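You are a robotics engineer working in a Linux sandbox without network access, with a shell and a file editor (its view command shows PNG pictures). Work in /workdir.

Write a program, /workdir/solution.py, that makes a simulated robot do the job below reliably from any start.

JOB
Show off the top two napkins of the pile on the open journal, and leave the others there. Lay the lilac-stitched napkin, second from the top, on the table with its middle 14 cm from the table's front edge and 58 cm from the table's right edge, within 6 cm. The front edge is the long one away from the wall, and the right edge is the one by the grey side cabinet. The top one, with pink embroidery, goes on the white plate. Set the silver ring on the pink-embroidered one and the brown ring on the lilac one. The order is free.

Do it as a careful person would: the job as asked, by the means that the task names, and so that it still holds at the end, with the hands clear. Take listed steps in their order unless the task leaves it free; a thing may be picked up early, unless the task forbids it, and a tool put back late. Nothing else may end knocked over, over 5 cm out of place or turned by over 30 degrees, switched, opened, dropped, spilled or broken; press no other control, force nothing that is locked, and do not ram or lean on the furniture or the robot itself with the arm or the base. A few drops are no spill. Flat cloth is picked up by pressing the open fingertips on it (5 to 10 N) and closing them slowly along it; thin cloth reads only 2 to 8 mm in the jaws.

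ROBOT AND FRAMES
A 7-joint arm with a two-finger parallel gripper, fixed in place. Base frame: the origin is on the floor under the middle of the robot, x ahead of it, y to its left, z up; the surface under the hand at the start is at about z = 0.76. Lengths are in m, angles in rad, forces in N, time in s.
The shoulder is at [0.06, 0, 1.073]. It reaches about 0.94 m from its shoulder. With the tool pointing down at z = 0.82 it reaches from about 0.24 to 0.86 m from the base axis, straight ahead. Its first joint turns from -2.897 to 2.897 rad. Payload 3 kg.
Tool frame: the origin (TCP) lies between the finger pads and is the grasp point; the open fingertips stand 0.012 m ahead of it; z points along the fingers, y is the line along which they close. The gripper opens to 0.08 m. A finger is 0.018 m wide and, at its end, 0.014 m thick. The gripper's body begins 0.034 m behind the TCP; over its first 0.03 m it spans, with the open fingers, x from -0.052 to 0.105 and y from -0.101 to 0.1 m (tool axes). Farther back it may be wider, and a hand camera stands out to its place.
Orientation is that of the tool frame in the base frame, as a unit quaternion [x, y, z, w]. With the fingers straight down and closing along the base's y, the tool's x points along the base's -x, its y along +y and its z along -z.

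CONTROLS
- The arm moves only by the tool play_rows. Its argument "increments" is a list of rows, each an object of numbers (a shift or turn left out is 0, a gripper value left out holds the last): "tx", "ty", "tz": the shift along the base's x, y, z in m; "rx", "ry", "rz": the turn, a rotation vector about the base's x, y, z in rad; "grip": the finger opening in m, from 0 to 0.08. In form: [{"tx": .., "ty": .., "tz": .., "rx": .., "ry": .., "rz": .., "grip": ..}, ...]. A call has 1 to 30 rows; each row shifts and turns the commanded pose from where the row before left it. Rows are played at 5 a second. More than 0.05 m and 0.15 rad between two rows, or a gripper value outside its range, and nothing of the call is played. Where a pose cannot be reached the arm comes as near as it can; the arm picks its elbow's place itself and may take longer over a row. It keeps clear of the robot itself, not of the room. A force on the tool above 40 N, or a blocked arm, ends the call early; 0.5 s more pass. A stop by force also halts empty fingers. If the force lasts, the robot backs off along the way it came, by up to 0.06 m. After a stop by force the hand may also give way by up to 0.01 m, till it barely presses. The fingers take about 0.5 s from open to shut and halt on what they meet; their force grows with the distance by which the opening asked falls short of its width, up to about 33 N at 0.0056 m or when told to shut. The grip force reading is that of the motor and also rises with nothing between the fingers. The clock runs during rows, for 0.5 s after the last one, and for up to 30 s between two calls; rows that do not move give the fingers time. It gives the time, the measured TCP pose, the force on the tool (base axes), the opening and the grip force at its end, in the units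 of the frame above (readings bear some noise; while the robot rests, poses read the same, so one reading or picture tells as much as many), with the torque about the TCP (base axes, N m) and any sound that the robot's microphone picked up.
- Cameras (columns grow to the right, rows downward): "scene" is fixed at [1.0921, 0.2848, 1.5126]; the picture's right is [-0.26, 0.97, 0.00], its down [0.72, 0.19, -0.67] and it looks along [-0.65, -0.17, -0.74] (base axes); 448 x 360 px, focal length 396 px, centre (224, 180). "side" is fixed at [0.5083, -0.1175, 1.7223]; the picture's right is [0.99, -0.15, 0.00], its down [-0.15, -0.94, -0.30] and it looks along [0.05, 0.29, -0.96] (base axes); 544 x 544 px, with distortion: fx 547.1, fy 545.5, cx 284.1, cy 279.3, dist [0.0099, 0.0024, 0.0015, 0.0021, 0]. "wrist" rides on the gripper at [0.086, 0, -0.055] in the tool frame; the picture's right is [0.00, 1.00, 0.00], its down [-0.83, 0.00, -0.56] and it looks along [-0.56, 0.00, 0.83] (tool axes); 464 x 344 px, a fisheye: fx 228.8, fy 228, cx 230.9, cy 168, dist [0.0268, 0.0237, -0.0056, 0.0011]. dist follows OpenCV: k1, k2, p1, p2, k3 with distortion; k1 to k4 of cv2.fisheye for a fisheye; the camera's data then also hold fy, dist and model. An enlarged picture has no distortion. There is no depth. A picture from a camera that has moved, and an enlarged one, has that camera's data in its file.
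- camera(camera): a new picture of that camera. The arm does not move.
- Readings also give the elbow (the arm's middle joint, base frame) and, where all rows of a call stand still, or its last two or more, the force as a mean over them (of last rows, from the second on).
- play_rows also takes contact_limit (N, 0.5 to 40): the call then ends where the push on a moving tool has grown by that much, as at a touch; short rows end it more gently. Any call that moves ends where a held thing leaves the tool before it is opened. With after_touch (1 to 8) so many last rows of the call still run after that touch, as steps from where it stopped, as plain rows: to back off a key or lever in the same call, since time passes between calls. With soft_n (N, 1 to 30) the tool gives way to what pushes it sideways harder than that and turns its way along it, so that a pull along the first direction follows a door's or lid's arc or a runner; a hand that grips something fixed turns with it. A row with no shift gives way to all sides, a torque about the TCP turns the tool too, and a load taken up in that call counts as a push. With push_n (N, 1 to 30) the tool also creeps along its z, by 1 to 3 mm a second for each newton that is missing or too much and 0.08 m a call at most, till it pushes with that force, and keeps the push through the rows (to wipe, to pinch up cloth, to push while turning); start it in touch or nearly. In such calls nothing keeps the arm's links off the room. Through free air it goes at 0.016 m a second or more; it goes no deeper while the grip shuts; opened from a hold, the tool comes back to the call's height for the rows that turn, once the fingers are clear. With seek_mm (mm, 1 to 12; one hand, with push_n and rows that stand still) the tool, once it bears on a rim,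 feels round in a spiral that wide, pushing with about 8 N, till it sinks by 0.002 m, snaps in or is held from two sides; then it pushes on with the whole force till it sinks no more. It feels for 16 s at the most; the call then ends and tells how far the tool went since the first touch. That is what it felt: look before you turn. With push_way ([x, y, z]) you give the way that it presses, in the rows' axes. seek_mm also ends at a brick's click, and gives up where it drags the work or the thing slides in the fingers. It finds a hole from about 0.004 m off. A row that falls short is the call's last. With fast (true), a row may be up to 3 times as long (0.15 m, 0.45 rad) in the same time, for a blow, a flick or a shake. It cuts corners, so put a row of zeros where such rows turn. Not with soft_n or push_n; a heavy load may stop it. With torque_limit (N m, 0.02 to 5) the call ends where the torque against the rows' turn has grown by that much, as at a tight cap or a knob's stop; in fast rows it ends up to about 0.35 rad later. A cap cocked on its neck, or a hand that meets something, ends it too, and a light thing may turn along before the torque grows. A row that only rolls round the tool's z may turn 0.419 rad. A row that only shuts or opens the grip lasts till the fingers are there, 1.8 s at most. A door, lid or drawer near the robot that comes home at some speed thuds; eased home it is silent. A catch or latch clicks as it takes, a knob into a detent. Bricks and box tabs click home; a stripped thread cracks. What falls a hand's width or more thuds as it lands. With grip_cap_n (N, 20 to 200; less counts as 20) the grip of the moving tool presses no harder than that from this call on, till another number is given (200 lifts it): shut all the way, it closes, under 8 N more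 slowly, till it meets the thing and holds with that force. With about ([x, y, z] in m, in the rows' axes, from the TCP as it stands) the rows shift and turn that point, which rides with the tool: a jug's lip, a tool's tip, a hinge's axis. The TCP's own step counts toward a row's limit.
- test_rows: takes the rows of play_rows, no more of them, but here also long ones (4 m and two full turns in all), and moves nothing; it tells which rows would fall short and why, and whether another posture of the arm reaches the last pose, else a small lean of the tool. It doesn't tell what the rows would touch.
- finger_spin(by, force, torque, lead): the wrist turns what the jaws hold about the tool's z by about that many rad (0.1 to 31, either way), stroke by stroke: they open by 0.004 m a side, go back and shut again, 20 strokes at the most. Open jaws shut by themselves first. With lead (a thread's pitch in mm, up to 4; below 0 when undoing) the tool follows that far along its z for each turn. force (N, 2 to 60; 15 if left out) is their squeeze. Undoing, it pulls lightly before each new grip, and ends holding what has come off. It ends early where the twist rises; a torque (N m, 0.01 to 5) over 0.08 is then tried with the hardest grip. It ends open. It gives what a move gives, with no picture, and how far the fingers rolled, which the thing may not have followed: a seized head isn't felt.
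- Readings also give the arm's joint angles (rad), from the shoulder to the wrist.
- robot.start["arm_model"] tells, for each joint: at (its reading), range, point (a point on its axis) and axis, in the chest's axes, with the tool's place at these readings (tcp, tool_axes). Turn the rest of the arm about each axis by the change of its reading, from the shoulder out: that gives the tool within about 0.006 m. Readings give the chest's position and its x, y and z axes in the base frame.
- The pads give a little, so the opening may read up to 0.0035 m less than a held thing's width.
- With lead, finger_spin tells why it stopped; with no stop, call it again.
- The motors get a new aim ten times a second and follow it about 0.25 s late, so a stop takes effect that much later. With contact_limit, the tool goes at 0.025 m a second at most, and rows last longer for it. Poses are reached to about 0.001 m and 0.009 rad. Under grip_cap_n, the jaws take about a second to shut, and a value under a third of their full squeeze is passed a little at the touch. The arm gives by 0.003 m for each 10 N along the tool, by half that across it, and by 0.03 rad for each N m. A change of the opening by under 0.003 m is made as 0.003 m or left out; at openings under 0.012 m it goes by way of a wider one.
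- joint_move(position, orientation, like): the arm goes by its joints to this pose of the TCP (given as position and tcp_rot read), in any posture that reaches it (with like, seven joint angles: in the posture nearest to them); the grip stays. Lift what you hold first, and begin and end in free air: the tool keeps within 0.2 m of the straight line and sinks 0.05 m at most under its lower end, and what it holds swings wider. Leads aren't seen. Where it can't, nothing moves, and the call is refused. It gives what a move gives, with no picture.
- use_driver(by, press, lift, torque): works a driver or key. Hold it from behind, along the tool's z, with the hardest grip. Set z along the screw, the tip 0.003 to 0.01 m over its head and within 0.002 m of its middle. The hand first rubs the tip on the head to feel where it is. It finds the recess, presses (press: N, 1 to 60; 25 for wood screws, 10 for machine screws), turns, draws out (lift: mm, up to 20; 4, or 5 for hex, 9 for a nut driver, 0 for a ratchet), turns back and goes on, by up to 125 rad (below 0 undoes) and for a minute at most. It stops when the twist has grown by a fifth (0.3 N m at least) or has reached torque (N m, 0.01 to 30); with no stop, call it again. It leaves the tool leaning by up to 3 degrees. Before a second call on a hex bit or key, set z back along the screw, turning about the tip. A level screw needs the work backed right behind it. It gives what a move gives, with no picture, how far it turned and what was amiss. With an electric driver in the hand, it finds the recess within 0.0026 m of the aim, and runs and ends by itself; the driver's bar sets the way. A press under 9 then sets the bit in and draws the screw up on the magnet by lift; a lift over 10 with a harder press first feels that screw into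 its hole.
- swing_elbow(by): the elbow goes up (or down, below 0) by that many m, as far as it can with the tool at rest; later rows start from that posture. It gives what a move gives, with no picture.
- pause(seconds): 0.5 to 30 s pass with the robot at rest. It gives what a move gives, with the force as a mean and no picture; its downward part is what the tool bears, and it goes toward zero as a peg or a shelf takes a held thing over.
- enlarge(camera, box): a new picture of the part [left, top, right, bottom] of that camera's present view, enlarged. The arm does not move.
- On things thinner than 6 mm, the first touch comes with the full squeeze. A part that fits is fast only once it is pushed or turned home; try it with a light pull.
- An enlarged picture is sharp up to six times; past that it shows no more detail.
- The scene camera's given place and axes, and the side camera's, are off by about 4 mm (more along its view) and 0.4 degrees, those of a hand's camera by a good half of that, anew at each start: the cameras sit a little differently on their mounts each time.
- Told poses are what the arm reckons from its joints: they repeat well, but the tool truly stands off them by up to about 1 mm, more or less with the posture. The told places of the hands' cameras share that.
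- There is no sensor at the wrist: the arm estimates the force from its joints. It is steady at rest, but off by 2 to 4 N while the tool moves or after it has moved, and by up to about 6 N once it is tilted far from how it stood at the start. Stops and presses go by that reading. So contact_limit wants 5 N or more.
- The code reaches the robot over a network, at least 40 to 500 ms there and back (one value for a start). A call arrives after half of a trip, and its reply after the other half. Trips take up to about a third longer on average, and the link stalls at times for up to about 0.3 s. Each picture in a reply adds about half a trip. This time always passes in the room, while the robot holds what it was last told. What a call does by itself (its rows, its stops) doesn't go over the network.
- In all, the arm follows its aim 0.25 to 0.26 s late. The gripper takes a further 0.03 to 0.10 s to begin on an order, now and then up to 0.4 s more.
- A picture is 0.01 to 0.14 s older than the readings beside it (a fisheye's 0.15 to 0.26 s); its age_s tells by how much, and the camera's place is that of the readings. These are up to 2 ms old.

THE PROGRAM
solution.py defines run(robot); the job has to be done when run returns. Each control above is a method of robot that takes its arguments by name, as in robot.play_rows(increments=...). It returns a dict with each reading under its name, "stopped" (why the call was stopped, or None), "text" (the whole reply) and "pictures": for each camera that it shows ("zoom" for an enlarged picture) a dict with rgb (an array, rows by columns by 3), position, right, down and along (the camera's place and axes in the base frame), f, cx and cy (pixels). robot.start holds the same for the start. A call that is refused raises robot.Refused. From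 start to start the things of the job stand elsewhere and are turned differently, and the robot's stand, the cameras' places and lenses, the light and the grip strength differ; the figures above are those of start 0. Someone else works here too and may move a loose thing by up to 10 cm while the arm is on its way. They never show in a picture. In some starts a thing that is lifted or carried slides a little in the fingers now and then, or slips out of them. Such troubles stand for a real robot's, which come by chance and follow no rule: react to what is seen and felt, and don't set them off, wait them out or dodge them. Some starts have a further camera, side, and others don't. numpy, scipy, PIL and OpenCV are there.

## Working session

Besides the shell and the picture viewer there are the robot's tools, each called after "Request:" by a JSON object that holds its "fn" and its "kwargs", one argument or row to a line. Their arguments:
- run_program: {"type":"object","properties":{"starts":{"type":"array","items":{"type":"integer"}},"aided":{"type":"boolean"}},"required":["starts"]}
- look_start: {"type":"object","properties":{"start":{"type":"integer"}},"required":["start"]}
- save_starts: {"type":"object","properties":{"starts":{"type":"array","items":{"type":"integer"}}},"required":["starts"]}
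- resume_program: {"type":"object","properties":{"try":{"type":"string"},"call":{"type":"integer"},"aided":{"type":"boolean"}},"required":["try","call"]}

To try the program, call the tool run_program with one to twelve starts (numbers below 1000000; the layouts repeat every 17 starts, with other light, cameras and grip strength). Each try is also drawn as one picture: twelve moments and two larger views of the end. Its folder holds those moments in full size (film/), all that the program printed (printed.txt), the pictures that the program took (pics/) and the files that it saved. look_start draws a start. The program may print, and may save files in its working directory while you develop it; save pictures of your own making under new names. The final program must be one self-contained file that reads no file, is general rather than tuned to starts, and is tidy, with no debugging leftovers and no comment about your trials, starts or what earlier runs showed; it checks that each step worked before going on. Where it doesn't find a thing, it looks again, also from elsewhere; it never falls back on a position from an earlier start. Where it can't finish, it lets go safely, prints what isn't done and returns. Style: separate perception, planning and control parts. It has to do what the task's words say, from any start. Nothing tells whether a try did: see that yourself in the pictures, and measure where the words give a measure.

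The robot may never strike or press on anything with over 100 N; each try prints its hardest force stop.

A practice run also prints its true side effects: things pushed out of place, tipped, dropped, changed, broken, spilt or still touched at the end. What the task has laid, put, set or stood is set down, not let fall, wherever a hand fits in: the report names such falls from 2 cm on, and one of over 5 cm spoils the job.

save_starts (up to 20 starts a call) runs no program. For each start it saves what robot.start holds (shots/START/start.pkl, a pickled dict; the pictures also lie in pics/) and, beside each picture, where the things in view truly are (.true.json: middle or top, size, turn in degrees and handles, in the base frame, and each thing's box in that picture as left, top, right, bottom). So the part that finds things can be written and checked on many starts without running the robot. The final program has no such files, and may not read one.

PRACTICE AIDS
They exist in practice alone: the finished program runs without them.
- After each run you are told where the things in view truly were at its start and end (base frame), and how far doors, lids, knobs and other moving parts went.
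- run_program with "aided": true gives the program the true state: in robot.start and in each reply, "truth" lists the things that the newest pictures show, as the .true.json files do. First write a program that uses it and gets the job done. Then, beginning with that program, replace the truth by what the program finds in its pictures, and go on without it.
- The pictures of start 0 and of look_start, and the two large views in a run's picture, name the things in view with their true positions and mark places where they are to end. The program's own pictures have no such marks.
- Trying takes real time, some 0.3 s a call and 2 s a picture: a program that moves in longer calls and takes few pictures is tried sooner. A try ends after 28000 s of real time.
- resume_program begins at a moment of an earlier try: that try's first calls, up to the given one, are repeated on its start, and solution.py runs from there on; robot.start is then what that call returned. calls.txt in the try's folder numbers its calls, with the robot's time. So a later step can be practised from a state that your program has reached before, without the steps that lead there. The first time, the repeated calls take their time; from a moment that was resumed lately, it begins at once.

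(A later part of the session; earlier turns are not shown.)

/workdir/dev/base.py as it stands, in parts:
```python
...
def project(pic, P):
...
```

```bash
cd /workdir; ls; ls dev; cat dev/base.py dev/starts.py dev/arm.py
```

```text
dev
pics
runs
shots
solution.py
start0
arm.py
base.py
e1.py
e2.py
e3.py
e4.py
e5.py
e6.py
e7.py
sheet.py
starts.py
import pickle, json
import numpy as np, cv2
from scipy.spatial.transform import Rotation as Rot

def down(yaw, tilt=0.0):
    """tool pointing down; yaw = direction that the wrist camera looks to; tilt>0 leans fingers toward the camera side"""
    return Rot.from_euler('z', yaw) * Rot.from_euler('y', np.pi + tilt)

class Arm:
    def __init__(s, robot):
        s.r = robot; s.last = robot.start; s.n = 0
    @property
    def p(s): return np.array(s.last['position'])
    @property
    def R(s): return Rot.from_quat(s.last['tcp_rot'])
    def play(s, rows, **kw):
        s.last = s.r.play_rows(increments=rows, **kw)
        s.show()
        return s.last
    def show(s, tag=''):
        l = s.last
        print(tag, 't', l['time_s'], 'p', l['position'], 'F', l['contact_force'], 'gap', l['finger_gap'], 'gf', l['finger_force'], 'stop', l['stopped'], list(l.get('pictures', {})))
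    def move(s, p=None, R=None, step=0.04, turn=0.12, grip=None, **kw):
        p = s.p if p is None else np.array(p, float)
        R = s.R if R is None else R
        d = p - s.p; w = (R * s.R.inv()).as_rotvec()
        n = max(1, int(np.ceil(max(np.linalg.norm(d) / step, np.linalg.norm(w) / turn))))
        row = dict(zip(('tx', 'ty', 'tz', 'rx', 'ry', 'rz'), map(float, np.r_[d, w] / n)))
        if grip is not None: row['grip'] = grip
        while n > 0:
            s.play([row] * min(n, 30), **kw); n -= 30
            if s.last['stopped']: break
        return s.last
    def truth(s, name, rep=None):
        return [t for t in (rep or s.last).get('truth', []) if name in t['name']]

def project(pic, P):
    P = np.atleast_2d(P) - pic['position']
    x, y, z = P @ pic['right'], P @ pic['down'], P @ pic['along']
    if pic.get('model') == 'fisheye':
        r = np.hypot(x, y) + 1e-12; th = np.arctan2(r, z); k = pic['dist']
        d = th * (1 + k[0]*th**2 + k[1]*th**4 + k[2]*th**6 + k[3]*th**8)
        x, y = x / r * d, y / r * d
    else:
        x, y = x / z, y / z
        if 'dist' in pic:
            k1, k2, p1, p2, k3 = pic['dist']; r2 = x*x + y*y; g = 1 + k1*r2 + k2*r2**2 + k3*r2**3
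            x, y = x*g + 2*p1*x*y + p2*(r2 + 2*x*x), y*g + p1*(r2 + 2*y*y) + 2*p2*x*y
    return np.c_[pic['cx'] + pic['f'] * x, pic['cy'] + pic.get('fy', pic['f']) * y]

def zoom(robot, cam, P, half, pic=None):
    pic = pic or (robot.start['pictures'][cam] if cam != 'wrist' else robot.camera(camera='wrist')['pictures']['wrist'])
    u, v = project(pic, P)[0]; h, w = pic['rgb'].shape[:2]
    hp = half * pic['f'] / np.linalg.norm(np.array(P) - pic['position'])
    box = [int(max(0, u - hp)), int(max(0, v - hp)), int(min(w, u + hp)), int(min(h, v + hp))]
    r = robot.enlarge(camera=cam, box=box)
    for t in r.get('truth', []):
        if 'corners' in t: print('   ', t['name'][:5], t['centre'], 'top', t['top_z'], 'open', t['lies_open'], 'corners', t.get('corners'), 'own', t['own_corners'])
    return r
STARTS = {(0.3696, 0.2905): 0, (0.5355, 0.031): 1, (0.3745, 0.3724): 2, (0.4306, 0.2845): 3, (0.4795, -0.0794): 4, (0.4715, -0.1126): 5, (0.223, 0.3152): 6, (0.5002, 0.2475): 7, (0.2618, 0.405): 8, (0.2748, 0.418): 9, (0.2459, 0.3425): 10, (0.3793, 0.4114): 11, (0.4009, 0.2735): 12, (0.0039, 0.3934): 13, (0.5177, -0.092): 14, (0.4809, -0.1558): 15, (0.4299, -0.1234): 16}
def layout(robot):
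    p0 = robot.start['position']
    return STARTS[min(STARTS, key=lambda q: np.hypot(q[0]-p0[0], q[1]-p0[1]))]
LOG = []
def log(*a):
    LOG.append(' '.join(map(str, a))); open('log.txt', 'w').write('\n'.join(LOG) + '\n')
def wrap(a, p): return (a + p/2) % p - p/2
def brief(r, names, ref={}):
    out = []
    for t in r.get('truth', []):
        if any(n in t['name'] for n in names) and 'own_corners' in t:
            o = np.array(t['own_corners']); sp = np.linalg.norm(o[:, None] - o[None], axis=2).max()
            out.append(f"{t['name'][:4]} c{t['centre']} top {t['top_z']} open {t['lies_open']} spread {sp*1000:.0f}")
    return ' | '.join(out)
def snap(robot, P, half, cam='wrist'):
    pic = robot.camera(camera='wrist')['pictures']['wrist'] if cam == 'wrist' else robot.start['pictures'][cam]
    u, v = project(pic, P)[0]; h, w = pic['rgb'].shape[:2]
    hp = half * pic['f'] / np.linalg.norm(np.array(P) - pic['position'])
    return robot.enlarge(camera=cam, box=[int(max(0, u - hp)), int(max(0, v - hp)), int(min(w, u + hp)), int(min(h, v + hp))])
SHOULDER = np.array([0.06, 0.0])
def polar(xy):
    d = np.asarray(xy[:2]) - SHOULDER
    return np.hypot(*d), np.arctan2(d[1], d[0])
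def unit(a): return np.array([np.cos(a), np.sin(a)])
def lean_needed(xy): return max(0.0, (0.325 - polar(xy)[0]) / 0.21)
def attitude(xy, yaw, pitch):
    az = polar(xy)[1]
    extra = max(0.0, lean_needed(xy) - pitch * np.cos(yaw - az)) if lean_needed(xy) > 0 else 0.0
    return Rot.from_rotvec(np.r_[unit(az + np.pi/2), 0] * extra) * Rot.from_euler('z', yaw) * Rot.from_euler('y', np.pi + pitch)
class Arm2(Arm):
    yaw = 0.0; pitch = 0.0
    def show(s, tag=''):
        t = [l for l in s.last['text'].split('\n') if 'reach' in l or 'stopped' in l]
        if t and 'as much as was asked' not in t[0]: log('   STOP', t[0][:160])
    def go(s, xy, z, yaw=None, pitch=None, step=0.045, arc=True, grip=None, **kw):
        yaw = s.yaw if yaw is None else yaw; pitch = s.pitch if pitch is None else pitch
        a = np.r_[polar(s.p) if arc else s.p[:2], s.p[2], s.yaw, s.pitch]; b = np.r_[polar(xy) if arc else xy[:2], z, yaw, pitch]
        n = 1
        while True:
            rows = []; p, R = s.p, s.R
            for k in range(1, n + 1):
                v = a + (b - a) * k / n
                q = np.r_[SHOULDER + v[0] * unit(v[1]) if arc else v[:2], v[2]]; Q = attitude(q, v[3], v[4])
                rows.append(np.r_[q - p, (Q * R.inv()).as_rotvec()]); p, R = q, Q
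            rows = np.array(rows)
            if np.linalg.norm(rows[:, :3], axis=1).max() <= step and np.linalg.norm(rows[:, 3:], axis=1).max() <= 0.14: break
            n += 1
        rows = [dict(zip(('tx', 'ty', 'tz', 'rx', 'ry', 'rz'), map(float, r))) for r in rows]
        if grip is not None: rows[0]['grip'] = grip
        s.yaw, s.pitch = yaw, pitch
        for i in range(0, n, 30):
            s.play(rows[i:i+30], **kw)
            if s.last['stopped']: break
```

```bash
cd /workdir; cat dev/e7.py; cat dev/e5.py; cat dev/sheet.py; for d in runs/008_*; do echo $d; cat $d/log.txt | head -30; done | head -120
```

```text
def run(robot):
    a = Arm2(robot); data = {'truth': robot.start['truth'], 'pics': []}
    def cam(tag):
        p = robot.camera(camera='wrist')['pictures']['wrist']; data['pics'].append((tag, p, a.last['position'], a.last['tcp_rot'])); return p
    def zm(tag, p, P, half):
        q = project(p, np.array(P) + np.array([[x, y, 0] for x in (-half, 0, half) for y in (-half, 0, half)]))
        box = np.r_[np.maximum(q.min(0), 0), np.minimum(q.max(0), [464, 344])].round().astype(int).tolist()
        data['pics'].append((tag, robot.enlarge(camera='wrist', box=box)['pictures']['zoom'], a.last['position'], a.last['tcp_rot']))
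    T = robot.start['truth']; get = lambda n: [t for t in T if n in t['name']]
    a.go(a.p, 1.12)
    for az in np.radians([90, 50, 10, -30]):
        a.go(SHOULDER + 0.40 * unit(az), 1.18, az, 0.2); p = cam('survey')
    log(a.last['joint angles'], a.last['elbow'])
    c = np.array(get('pink')[0]['centre']); az = polar(c)[1]
    a.go(c[:2] - 0.10 * unit(az), 1.05, az, 0.0); p = cam('journal'); zm('journalz', p, c, 0.2)
    a.go(c[:2] - 0.02 * unit(az), 0.95, az, 0.0); p = cam('pile'); zm('pilez', p, c + [0.02, 0, 0], 0.13)
    for i, t in enumerate(get('ring')):
        c = np.array(t['centre']); az = polar(c)[1]
        a.go(c[:2] + 0.02 * unit(az), 0.95, az, 0.1); p = cam(f'ring{i}'); zm(f'ring{i}z', p, c, 0.14)
    c = np.array(get('plate')[0]['centre']); az = polar(c)[1]
    a.go(c[:2] + 0.02 * unit(az), 0.98, az, 0.2); p = cam('plate'); zm('platez', p, c, 0.13)
    log(a.last['joint angles'], a.last['elbow'])
    pickle.dump(data, open('data.pkl', 'wb'))
# (a, b, closing angle from e1, opening) for pink, for lilac
VAR = {0:((.013,.013,135,.06),(.013,.013,135,.06)), 2:((.017,.017,135,.07),(.018,.018,135,.07)),
       4:((.035,.016,0,.07),(.02,.012,0,.06)), 6:((.05,.014,0,.07),(.012,.02,90,.06)),
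       7:((.025,.016,160,.07),(.022,.022,135,.05)), 12:((.02,.018,0,.07),(.016,.016,135,.035)),
       15:((.016,.016,135,.035),(.022,.022,135,.075)), 16:((.04,.02,0,.055),(.016,.022,115,.07))}
def run(robot):
    a = Arm(robot)
    a.show = lambda tag='': a.last['stopped'] and 'as much as was asked' not in a.last['stopped'] and log('   STOP', a.last['stopped'][:150])
    V = VAR[layout(robot)]
    T = robot.start['truth']
    get = lambda n: [t for t in T if n in t['name']]
    rings = [np.array(t['centre']) for t in get('ring')]
    plate = np.array(get('plate')[0]['centre'])
    goal = np.array(get('strip')[0]['top']) - [0, 0.2, 0]
    cands = [goal + [0, d, 0] for d in sorted(np.arange(-0.2, 0.4, 0.02), key=abs)]
    goal = [g for g in cands if min(np.linalg.norm(g - r) for r in rings) > 0.13 and np.linalg.norm(g - plate) > 0.2][0]
    def napkin(name, to, v):
        log(name, v)
        t = get(name)[0]; c = np.array(t['centre'])[:2]; C = np.array(t['corners'])[:, :2]
        i = np.argmin(C[:, 0]); K = C[i]
        e = sorted([C[(i+1) % 4] - K, C[i-1] - K], key=lambda x: x[1]); e1, e2 = [x / np.linalg.norm(x) for x in e]
        g = K + v[0]*e1 + v[1]*e2; G = v[3]
        cl = np.cos(np.radians(v[2]))*e1 + np.sin(np.radians(v[2]))*e2
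        yaw = wrap(np.arctan2(cl[1], cl[0]) - np.pi/2, np.pi)
        body = c - g; b = body / np.linalg.norm(body)
        a.move([*g, 0.86], down(yaw), grip=G, step=0.048, turn=0.14)
        a.move([*g, 0.812], down(yaw))
        a.move([*g, 0.785], down(yaw), step=0.004, contact_limit=5)
        a.play([{}]*4 + [{'grip': float(x)} for x in np.linspace(G, 0, int(G/0.005)+1)[1:]] + [{}]*2, push_n=6)
        log('  pinch z', a.p[2], 'gap', a.last['finger_gap'], a.last['finger_force'])
        a.move(a.p + [*(b*0.02), 0.07], step=0.015)
        a.move(a.p + [*(b*0.04), 0.10], step=0.02)
        r = snap(robot, a.p - [0,0,0.05], 0.1)
        log('  up gap', a.last['finger_gap'], brief(r, [name, 'lilac' if name == 'pink' else 'yellow']))
        tt = a.truth(name, r)
        if tt: log('     hang', np.round((np.array(tt[0]['corners']) - a.p)*1000).astype(int).tolist())
        end = to[:2] - body
        a.move([*(end + b*0.11), a.p[2]], step=0.04)
        snap(robot, a.p - [0,0,0.07], 0.13, 'scene')
        a.move([*(end + b*0.11), 0.91], step=0.02)
        a.move([*end, 0.80], step=0.015)
        a.move([*end, 0.76], step=0.004, contact_limit=5)
        a.play([{}] + [{'grip': float(x)} for x in np.linspace(0, 0.05, 7)[1:]])
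        a.move(a.p + [0, 0, 0.04], step=0.02)
        a.move([to[0], to[1], 0.9], step=0.04)
        r = snap(robot, [to[0], to[1], 0.77], 0.11)
        log('  laid', np.round(to[:2], 3), brief(r, [name]))
    napkin('pink', plate, V[0])
    napkin('lilac', goal, V[1])
import sys, glob
from PIL import Image, ImageDraw
# usage: sheet.py run [pattern] [cols] [size]
run=sorted(glob.glob(f'/workdir/runs/{sys.argv[1]}*'))
pat=sys.argv[2] if len(sys.argv)>2 else 'pics/*zoom.png'
cols=int(sys.argv[3]) if len(sys.argv)>3 else 3
S=int(sys.argv[4]) if len(sys.argv)>4 else 400
fs=[f for r in run for f in sorted(glob.glob(r+'/'+pat))]
if len(sys.argv)>5: fs=eval('fs['+sys.argv[5]+']')
M=Image.new('RGB',(S*cols,S*((len(fs)+cols-1)//cols)))
for j,f in enumerate(fs):
    im=Image.open(f).convert('RGB'); k=S/max(im.size); im=im.resize((int(im.size[0]*k),int(im.size[1]*k)),Image.LANCZOS)
    ImageDraw.Draw(im).text((3,3),f.split('/')[3][:3]+' '+f.split('/')[-1],fill=(255,255,0))
    M.paste(im,((j%cols)*S,(j//cols)*S))
M.save('/workdir/pics/t.png'); print(len(fs))
runs/008_start102
[0.002, -0.417, -0.433, 2.147, -0.143, 1.574, 0.155] [0.0009, -0.0352, 1.392]
[0.208, -0.056, -0.284, 2.351, -0.014, 1.051, 0.01] [0.125, -0.01, 1.3928]
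runs/008_start103
[0.028, -0.429, -0.457, 2.149, -0.155, 1.578, 0.162] [-0.0029, -0.038, 1.3911]
[0.36, -0.349, -0.279, 2.641, -0.105, 1.047, 0.093] [0.037, -0.033, 1.397]
runs/008_start105
[-0.061, -0.403, -0.387, 2.142, -0.122, 1.578, 0.136] [0.005, -0.0279, 1.3939]
[0.155, -0.333, -0.223, 2.635, -0.084, 1.03, 0.063] [0.0359, -0.022, 1.3981]
runs/008_start106
[0.319, -0.499, -0.679, 2.135, -0.255, 1.614, 0.272] [-0.0138, -0.079, 1.381]
[0.536, -0.087, -0.808, 2.356, -0.063, 1.045, 0.045] [0.1158, -0.036, 1.3929]
runs/008_start108
[0.545, -0.618, -0.822, 2.133, -0.368, 1.658, 0.393] [-0.026, -0.1229, 1.3629]
[1.211, -0.236, -0.785, 2.475, -0.175, 1.044, 0.138] [0.1089, -0.0359, 1.3939]
runs/008_start109
[-0.152, -0.398, -0.307, 2.15, -0.103, 1.571, 0.108] [0.0071, -0.0172, 1.395]
[-0.07, -0.031, -0.213, 2.321, -0.007, 1.051, 0.012] [0.1292, -0.0219, 1.3911]
runs/008_start110
[-0.175, -0.391, -0.29, 2.145, -0.099, 1.574, 0.098] [0.0089, -0.015, 1.3951]
[0.091, 0.105, 0.016, 2.149, -0.002, 1.087, -0.003] [0.1751, 0.0119, 1.3789]
runs/008_start113
[0.223, -0.469, -0.606, 2.138, -0.223, 1.597, 0.234] [-0.0099, -0.0637, 1.386]
[0.447, -0.541, -0.421, 2.78, -0.223, 1.073, 0.185] [-0.014, -0.0729, 1.383]
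runs/008_start115
[0.396, -0.534, -0.733, 2.135, -0.291, 1.621, 0.304] [-0.0179, -0.0929, 1.3761]
[1.173, -0.333, -0.241, 2.632, -0.093, 1.035, 0.08] [0.0679, -0.0331, 1.3978]
runs/008_start116
[-0.222, -0.391, -0.255, 2.15, -0.075, 1.567, 0.086] [0.0099, -0.01, 1.396]
[0.211, -0.436, 0.058, 2.733, 0.024, 1.045, -0.021] [0.001, -0.008, 1.3939]
```

```bash
cd /workdir; python3 -c "
import pickle,numpy as np,cv2
d=pickle.load(open('runs/008_start102/data.pkl','rb'))
for t in d['truth']: print({k:v for k,v in t.items() if k in('name','centre','top','size','turn','turn_deg','corners')})
for tag,p,pos,q in d['pics']: print(tag,p['rgb'].shape,{k:v for k,v in p.items() if k in('f','cx','cy','age_s')},pos)
ims=[cv2.resize(p['rgb'],(464,344)) if p['rgb'].shape[0]!=344 else p['rgb'] for tag,p,_,_ in d['pics']]
while len(ims)%4: ims.append(ims[0]*0)
M=np.vstack([np.hstack(ims[i:i+4]) for i in range(0,len(ims),4)])
cv2.imwrite('pics/t.png',M[:,:,::-1])
"
```

```text
{'name': 'pink stitched napkin', 'centre': [0.807, 0.101, 0.791], 'corners': [[0.894, 0.103, 0.8], [0.807, 0.188, 0.79], [0.72, 0.101, 0.783], [0.81, 0.016, 0.79]]}
{'name': 'white plate', 'centre': [0.489, -0.034, 0.768], 'size': [0.193, 0.193, 0.017]}
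{'name': 'lilac stitched napkin', 'centre': [0.834, 0.123, 0.79], 'corners': [[0.92, 0.115, 0.793], [0.841, 0.209, 0.789], [0.749, 0.127, 0.785], [0.829, 0.036, 0.787]]}
{'name': 'table front strip', 'top': [0.495, 0.58, 0.76], 'size': [1.44, 0.25]}
{'name': 'napkin ring', 'centre': [0.501, 0.206, 0.774], 'size': [0.046, 0.046, 0.028]}
{'name': 'napkin ring', 'centre': [0.4, 0.208, 0.774], 'size': [0.046, 0.046, 0.028]}
{'name': 'right clip lever', 'centre': [0.714, 0.02, 0.788]}
{'name': 'binder clip', 'centre': [0.702, 0.011, 0.78], 'size': [0.049, 0.065, 0.025]}
survey (344, 464, 3) {'f': 228.8, 'cx': 230.9, 'cy': 168.0, 'age_s': 0.225} [0.0617, 0.4001, 1.1805]
survey (344, 464, 3) {'f': 228.8, 'cx': 230.9, 'cy': 168.0, 'age_s': 0.241} [0.3159, 0.3065, 1.1799]
survey (344, 464, 3) {'f': 228.8, 'cx': 230.9, 'cy': 168.0, 'age_s': 0.233} [0.4537, 0.0688, 1.1805]
survey (344, 464, 3) {'f': 228.8, 'cx': 230.9, 'cy': 168.0, 'age_s': 0.239} [0.4074, -0.1988, 1.1791]
journal (344, 464, 3) {'f': 228.8, 'cx': 230.9, 'cy': 168.0, 'age_s': 0.212} [0.7077, 0.086, 1.0503]
journalz (464, 464, 3) {'f': 283.5, 'cx': 202.6, 'cy': 311.6, 'age_s': 0.236} [0.7077, 0.086, 1.0503]
pile (344, 464, 3) {'f': 228.8, 'cx': 230.9, 'cy': 168.0, 'age_s': 0.241} [0.7869, 0.0978, 0.9516]
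pilez (464, 464, 3) {'f': 304.0, 'cx': 209.7, 'cy': 309.6, 'age_s': 0.228} [0.7869, 0.0978, 0.9516]
ring0 (344, 464, 3) {'f': 228.8, 'cx': 230.9, 'cy': 168.0, 'age_s': 0.21} [0.5192, 0.2151, 0.9487]
ring0z (464, 464, 3) {'f': 246.2, 'cx': 209.7, 'cy': 319.3, 'age_s': 0.221} [0.5192, 0.2151, 0.9487]
ring1 (344, 464, 3) {'f': 228.8, 'cx': 230.9, 'cy': 168.0, 'age_s': 0.226} [0.4169, 0.2189, 0.9496]
ring1z (464, 464, 3) {'f': 237.9, 'cx': 216.0, 'cy': 315.2, 'age_s': 0.236} [0.4169, 0.2189, 0.9496]
plate (344, 464, 3) {'f': 228.8, 'cx': 230.9, 'cy': 168.0, 'age_s': 0.219} [0.5098, -0.0346, 0.9793]
platez (464, 464, 3) {'f': 401.8, 'cx': 253.2, 'cy': 359.2, 'age_s': 0.23} [0.5098, -0.0346, 0.9793]
```

View /workdir/pics/t.png

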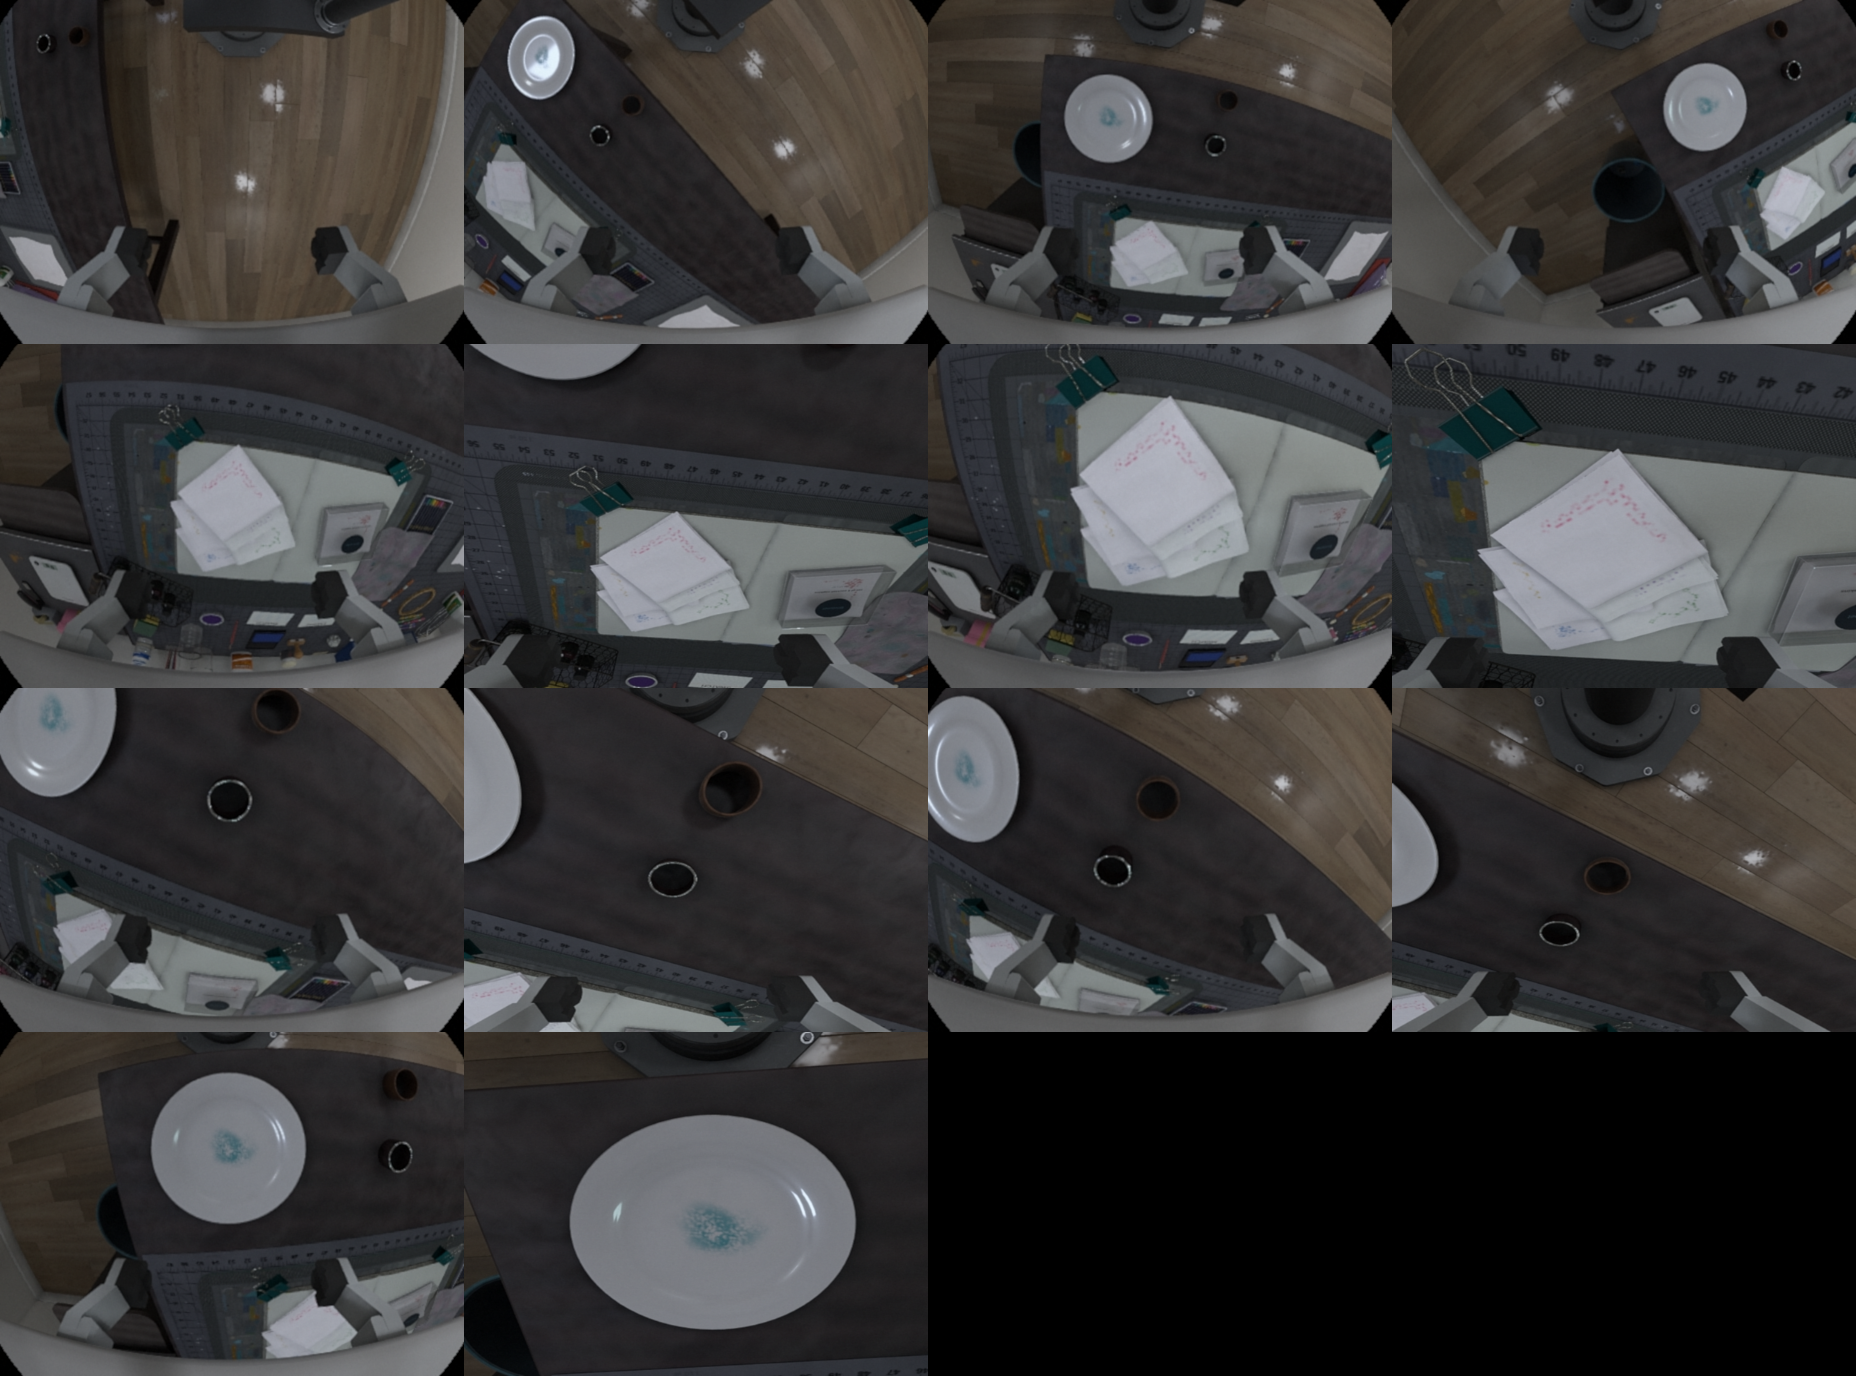

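```bash
cd /workdir; cat > dev/lib.py <<'EOF'
import pickle, glob, json, sys
import numpy as np, cv2
from PIL import Image
sys.path.insert(0,'/workdir/dev')
def data():
    for f in sorted(glob.glob('/workdir/runs/008_start*/data.pkl')):
        s=int(f.split('start')[1].split('/')[0]); d=pickle.load(open(f,'rb'))
        T=pickle.load(open(f'/workdir/shots/{s%17}/start.pkl','rb'))
        yield s,d
def sheet(ims, cols, size=None, name='t'):
    ims=[np.ascontiguousarray(np.clip(i,0,255).astype(np.uint8)) for i in ims]
    ims=[np.dstack([i]*3) if i.ndim==2 else i for i in ims]
    if size:
        ims=[cv2.resize(i,None,fx=size/max(i.shape[:2]),fy=size/max(i.shape[:2]),interpolation=cv2.INTER_AREA if size<max(i.shape[:2]) else cv2.INTER_CUBIC) for i in ims]
    h=max(i.shape[0] for i in ims); w=max(i.shape[1] for i in ims)
    M=np.zeros((h*((len(ims)+cols-1)//cols),w*cols,3),np.uint8)
    for j,i in enumerate(ims): M[j//cols*h:j//cols*h+i.shape[0], j%cols*w:j%cols*w+i.shape[1]]=i
    Image.fromarray(M).save(f'/workdir/pics/{name}.png')
def loadpic(png):
    j=json.load(open(png[:-4]+'.json')); j['rgb']=np.array(Image.open(png).convert('RGB')); return j
EOF
cat > dev/m1.py <<'EOF'
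from lib import *
from base import project
# static mask of the hand in the wrist picture: low variance across survey pictures
S=[p['rgb'].astype(np.float32) for s,d in data() for t,p,_,_ in d['pics'] if not t.endswith('z')]
S=np.array(S); m=S.mean(0); sd=S.std(0).mean(2)
sheet([m*1.5, sd*6],2,900)
EOF
cd dev; python3 m1.py
```

```text
(no output)
```

View /workdir/pics/t.png

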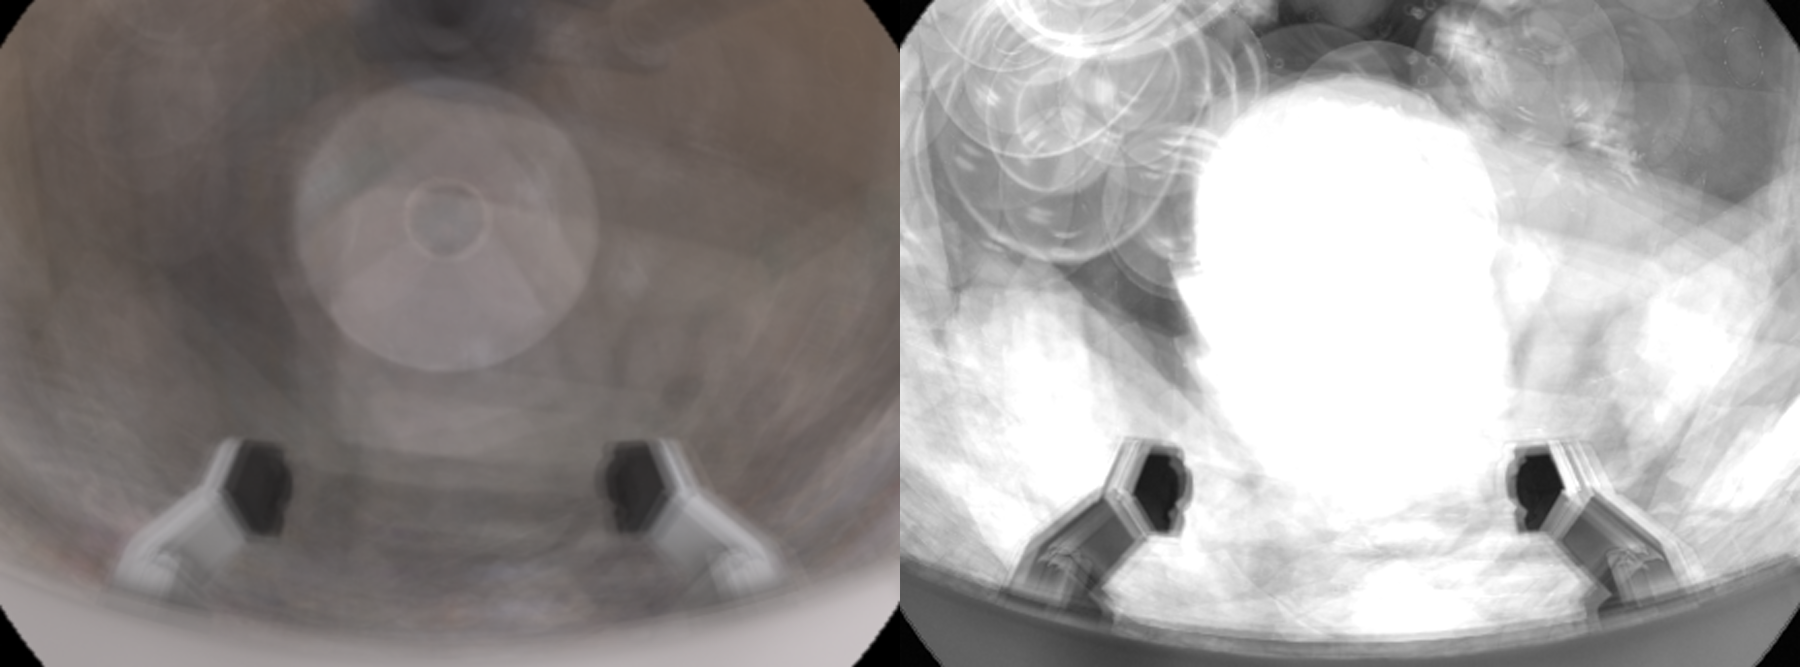

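```bash
cd /workdir/dev; cat > per0.py <<'EOF'
import numpy as np, cv2
from base import project
def unblocked(pic, P):
    d = P - pic['position']
    x, y, z = d @ pic['right'], d @ pic['down'], d @ pic['along']
    r = np.hypot(x, y) + 1e-9; th = np.arctan2(r, z)
    u, v = x / r * th, y / r * th
    return (th < 1.02) & ((v < 0.21) | ((np.abs(u) < 0.29) & (v < 0.6)))
def ortho(pic, centre, half, res, z):
    n = int(round(half / res)); k = np.arange(-n, n + 1) * res
    X, Y = np.meshgrid(centre[0] + k, centre[1] + k, indexing='ij')
    P = np.c_[X.ravel(), Y.ravel(), np.full(X.size, z)]
    q = project(pic, P).astype(np.float32).reshape(*X.shape, 2)
    h, w = pic['rgb'].shape[:2]
    ok = unblocked(pic, P).reshape(X.shape) & (q[..., 0] > 0) & (q[..., 0] < w - 1) & (q[..., 1] > 0) & (q[..., 1] < h - 1)
    img = cv2.remap(pic['rgb'].astype(np.float32), q[..., 0], q[..., 1], cv2.INTER_LINEAR)
    d = P - pic['position']; steep = (-d[:, 2] / np.linalg.norm(d, axis=1)).reshape(X.shape)
    return img * ok[..., None], ok, steep
EOF
cat > m2.py <<'EOF'
from lib import *
from per0 import *
ims=[]
for s,d in data():
    V=[ortho(p,(0.4,0.3),0.7,0.003,0.76) for t,p,_,_ in d['pics'] if t=='survey']
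    W=np.array([ok*st**8 for i,ok,st in V]); I=np.array([i for i,_,_ in V])
    b=W.argmax(0); M=np.take_along_axis(I,b[None,...,None],0)[0]
    ims.append(M[::-1,::-1]*1.6)
    z=[p for t,p,_,_ in d['pics'] if t=='pile'][0]; z2=[p for t,p,_,_ in d['pics'] if t=='pilez'][0]
print(z['along'],z2['along'],z2.keys(), type(z['along']))
sheet(ims,4)
EOF
python3 m2.py
```

```text
[ 0.5351  0.1691 -0.8277] [ 0.5353  0.1692 -0.8275] dict_keys(['position', 'right', 'down', 'along', 'f', 'cx', 'cy', 'age_s', 'rgb']) <class 'numpy.ndarray'>
```

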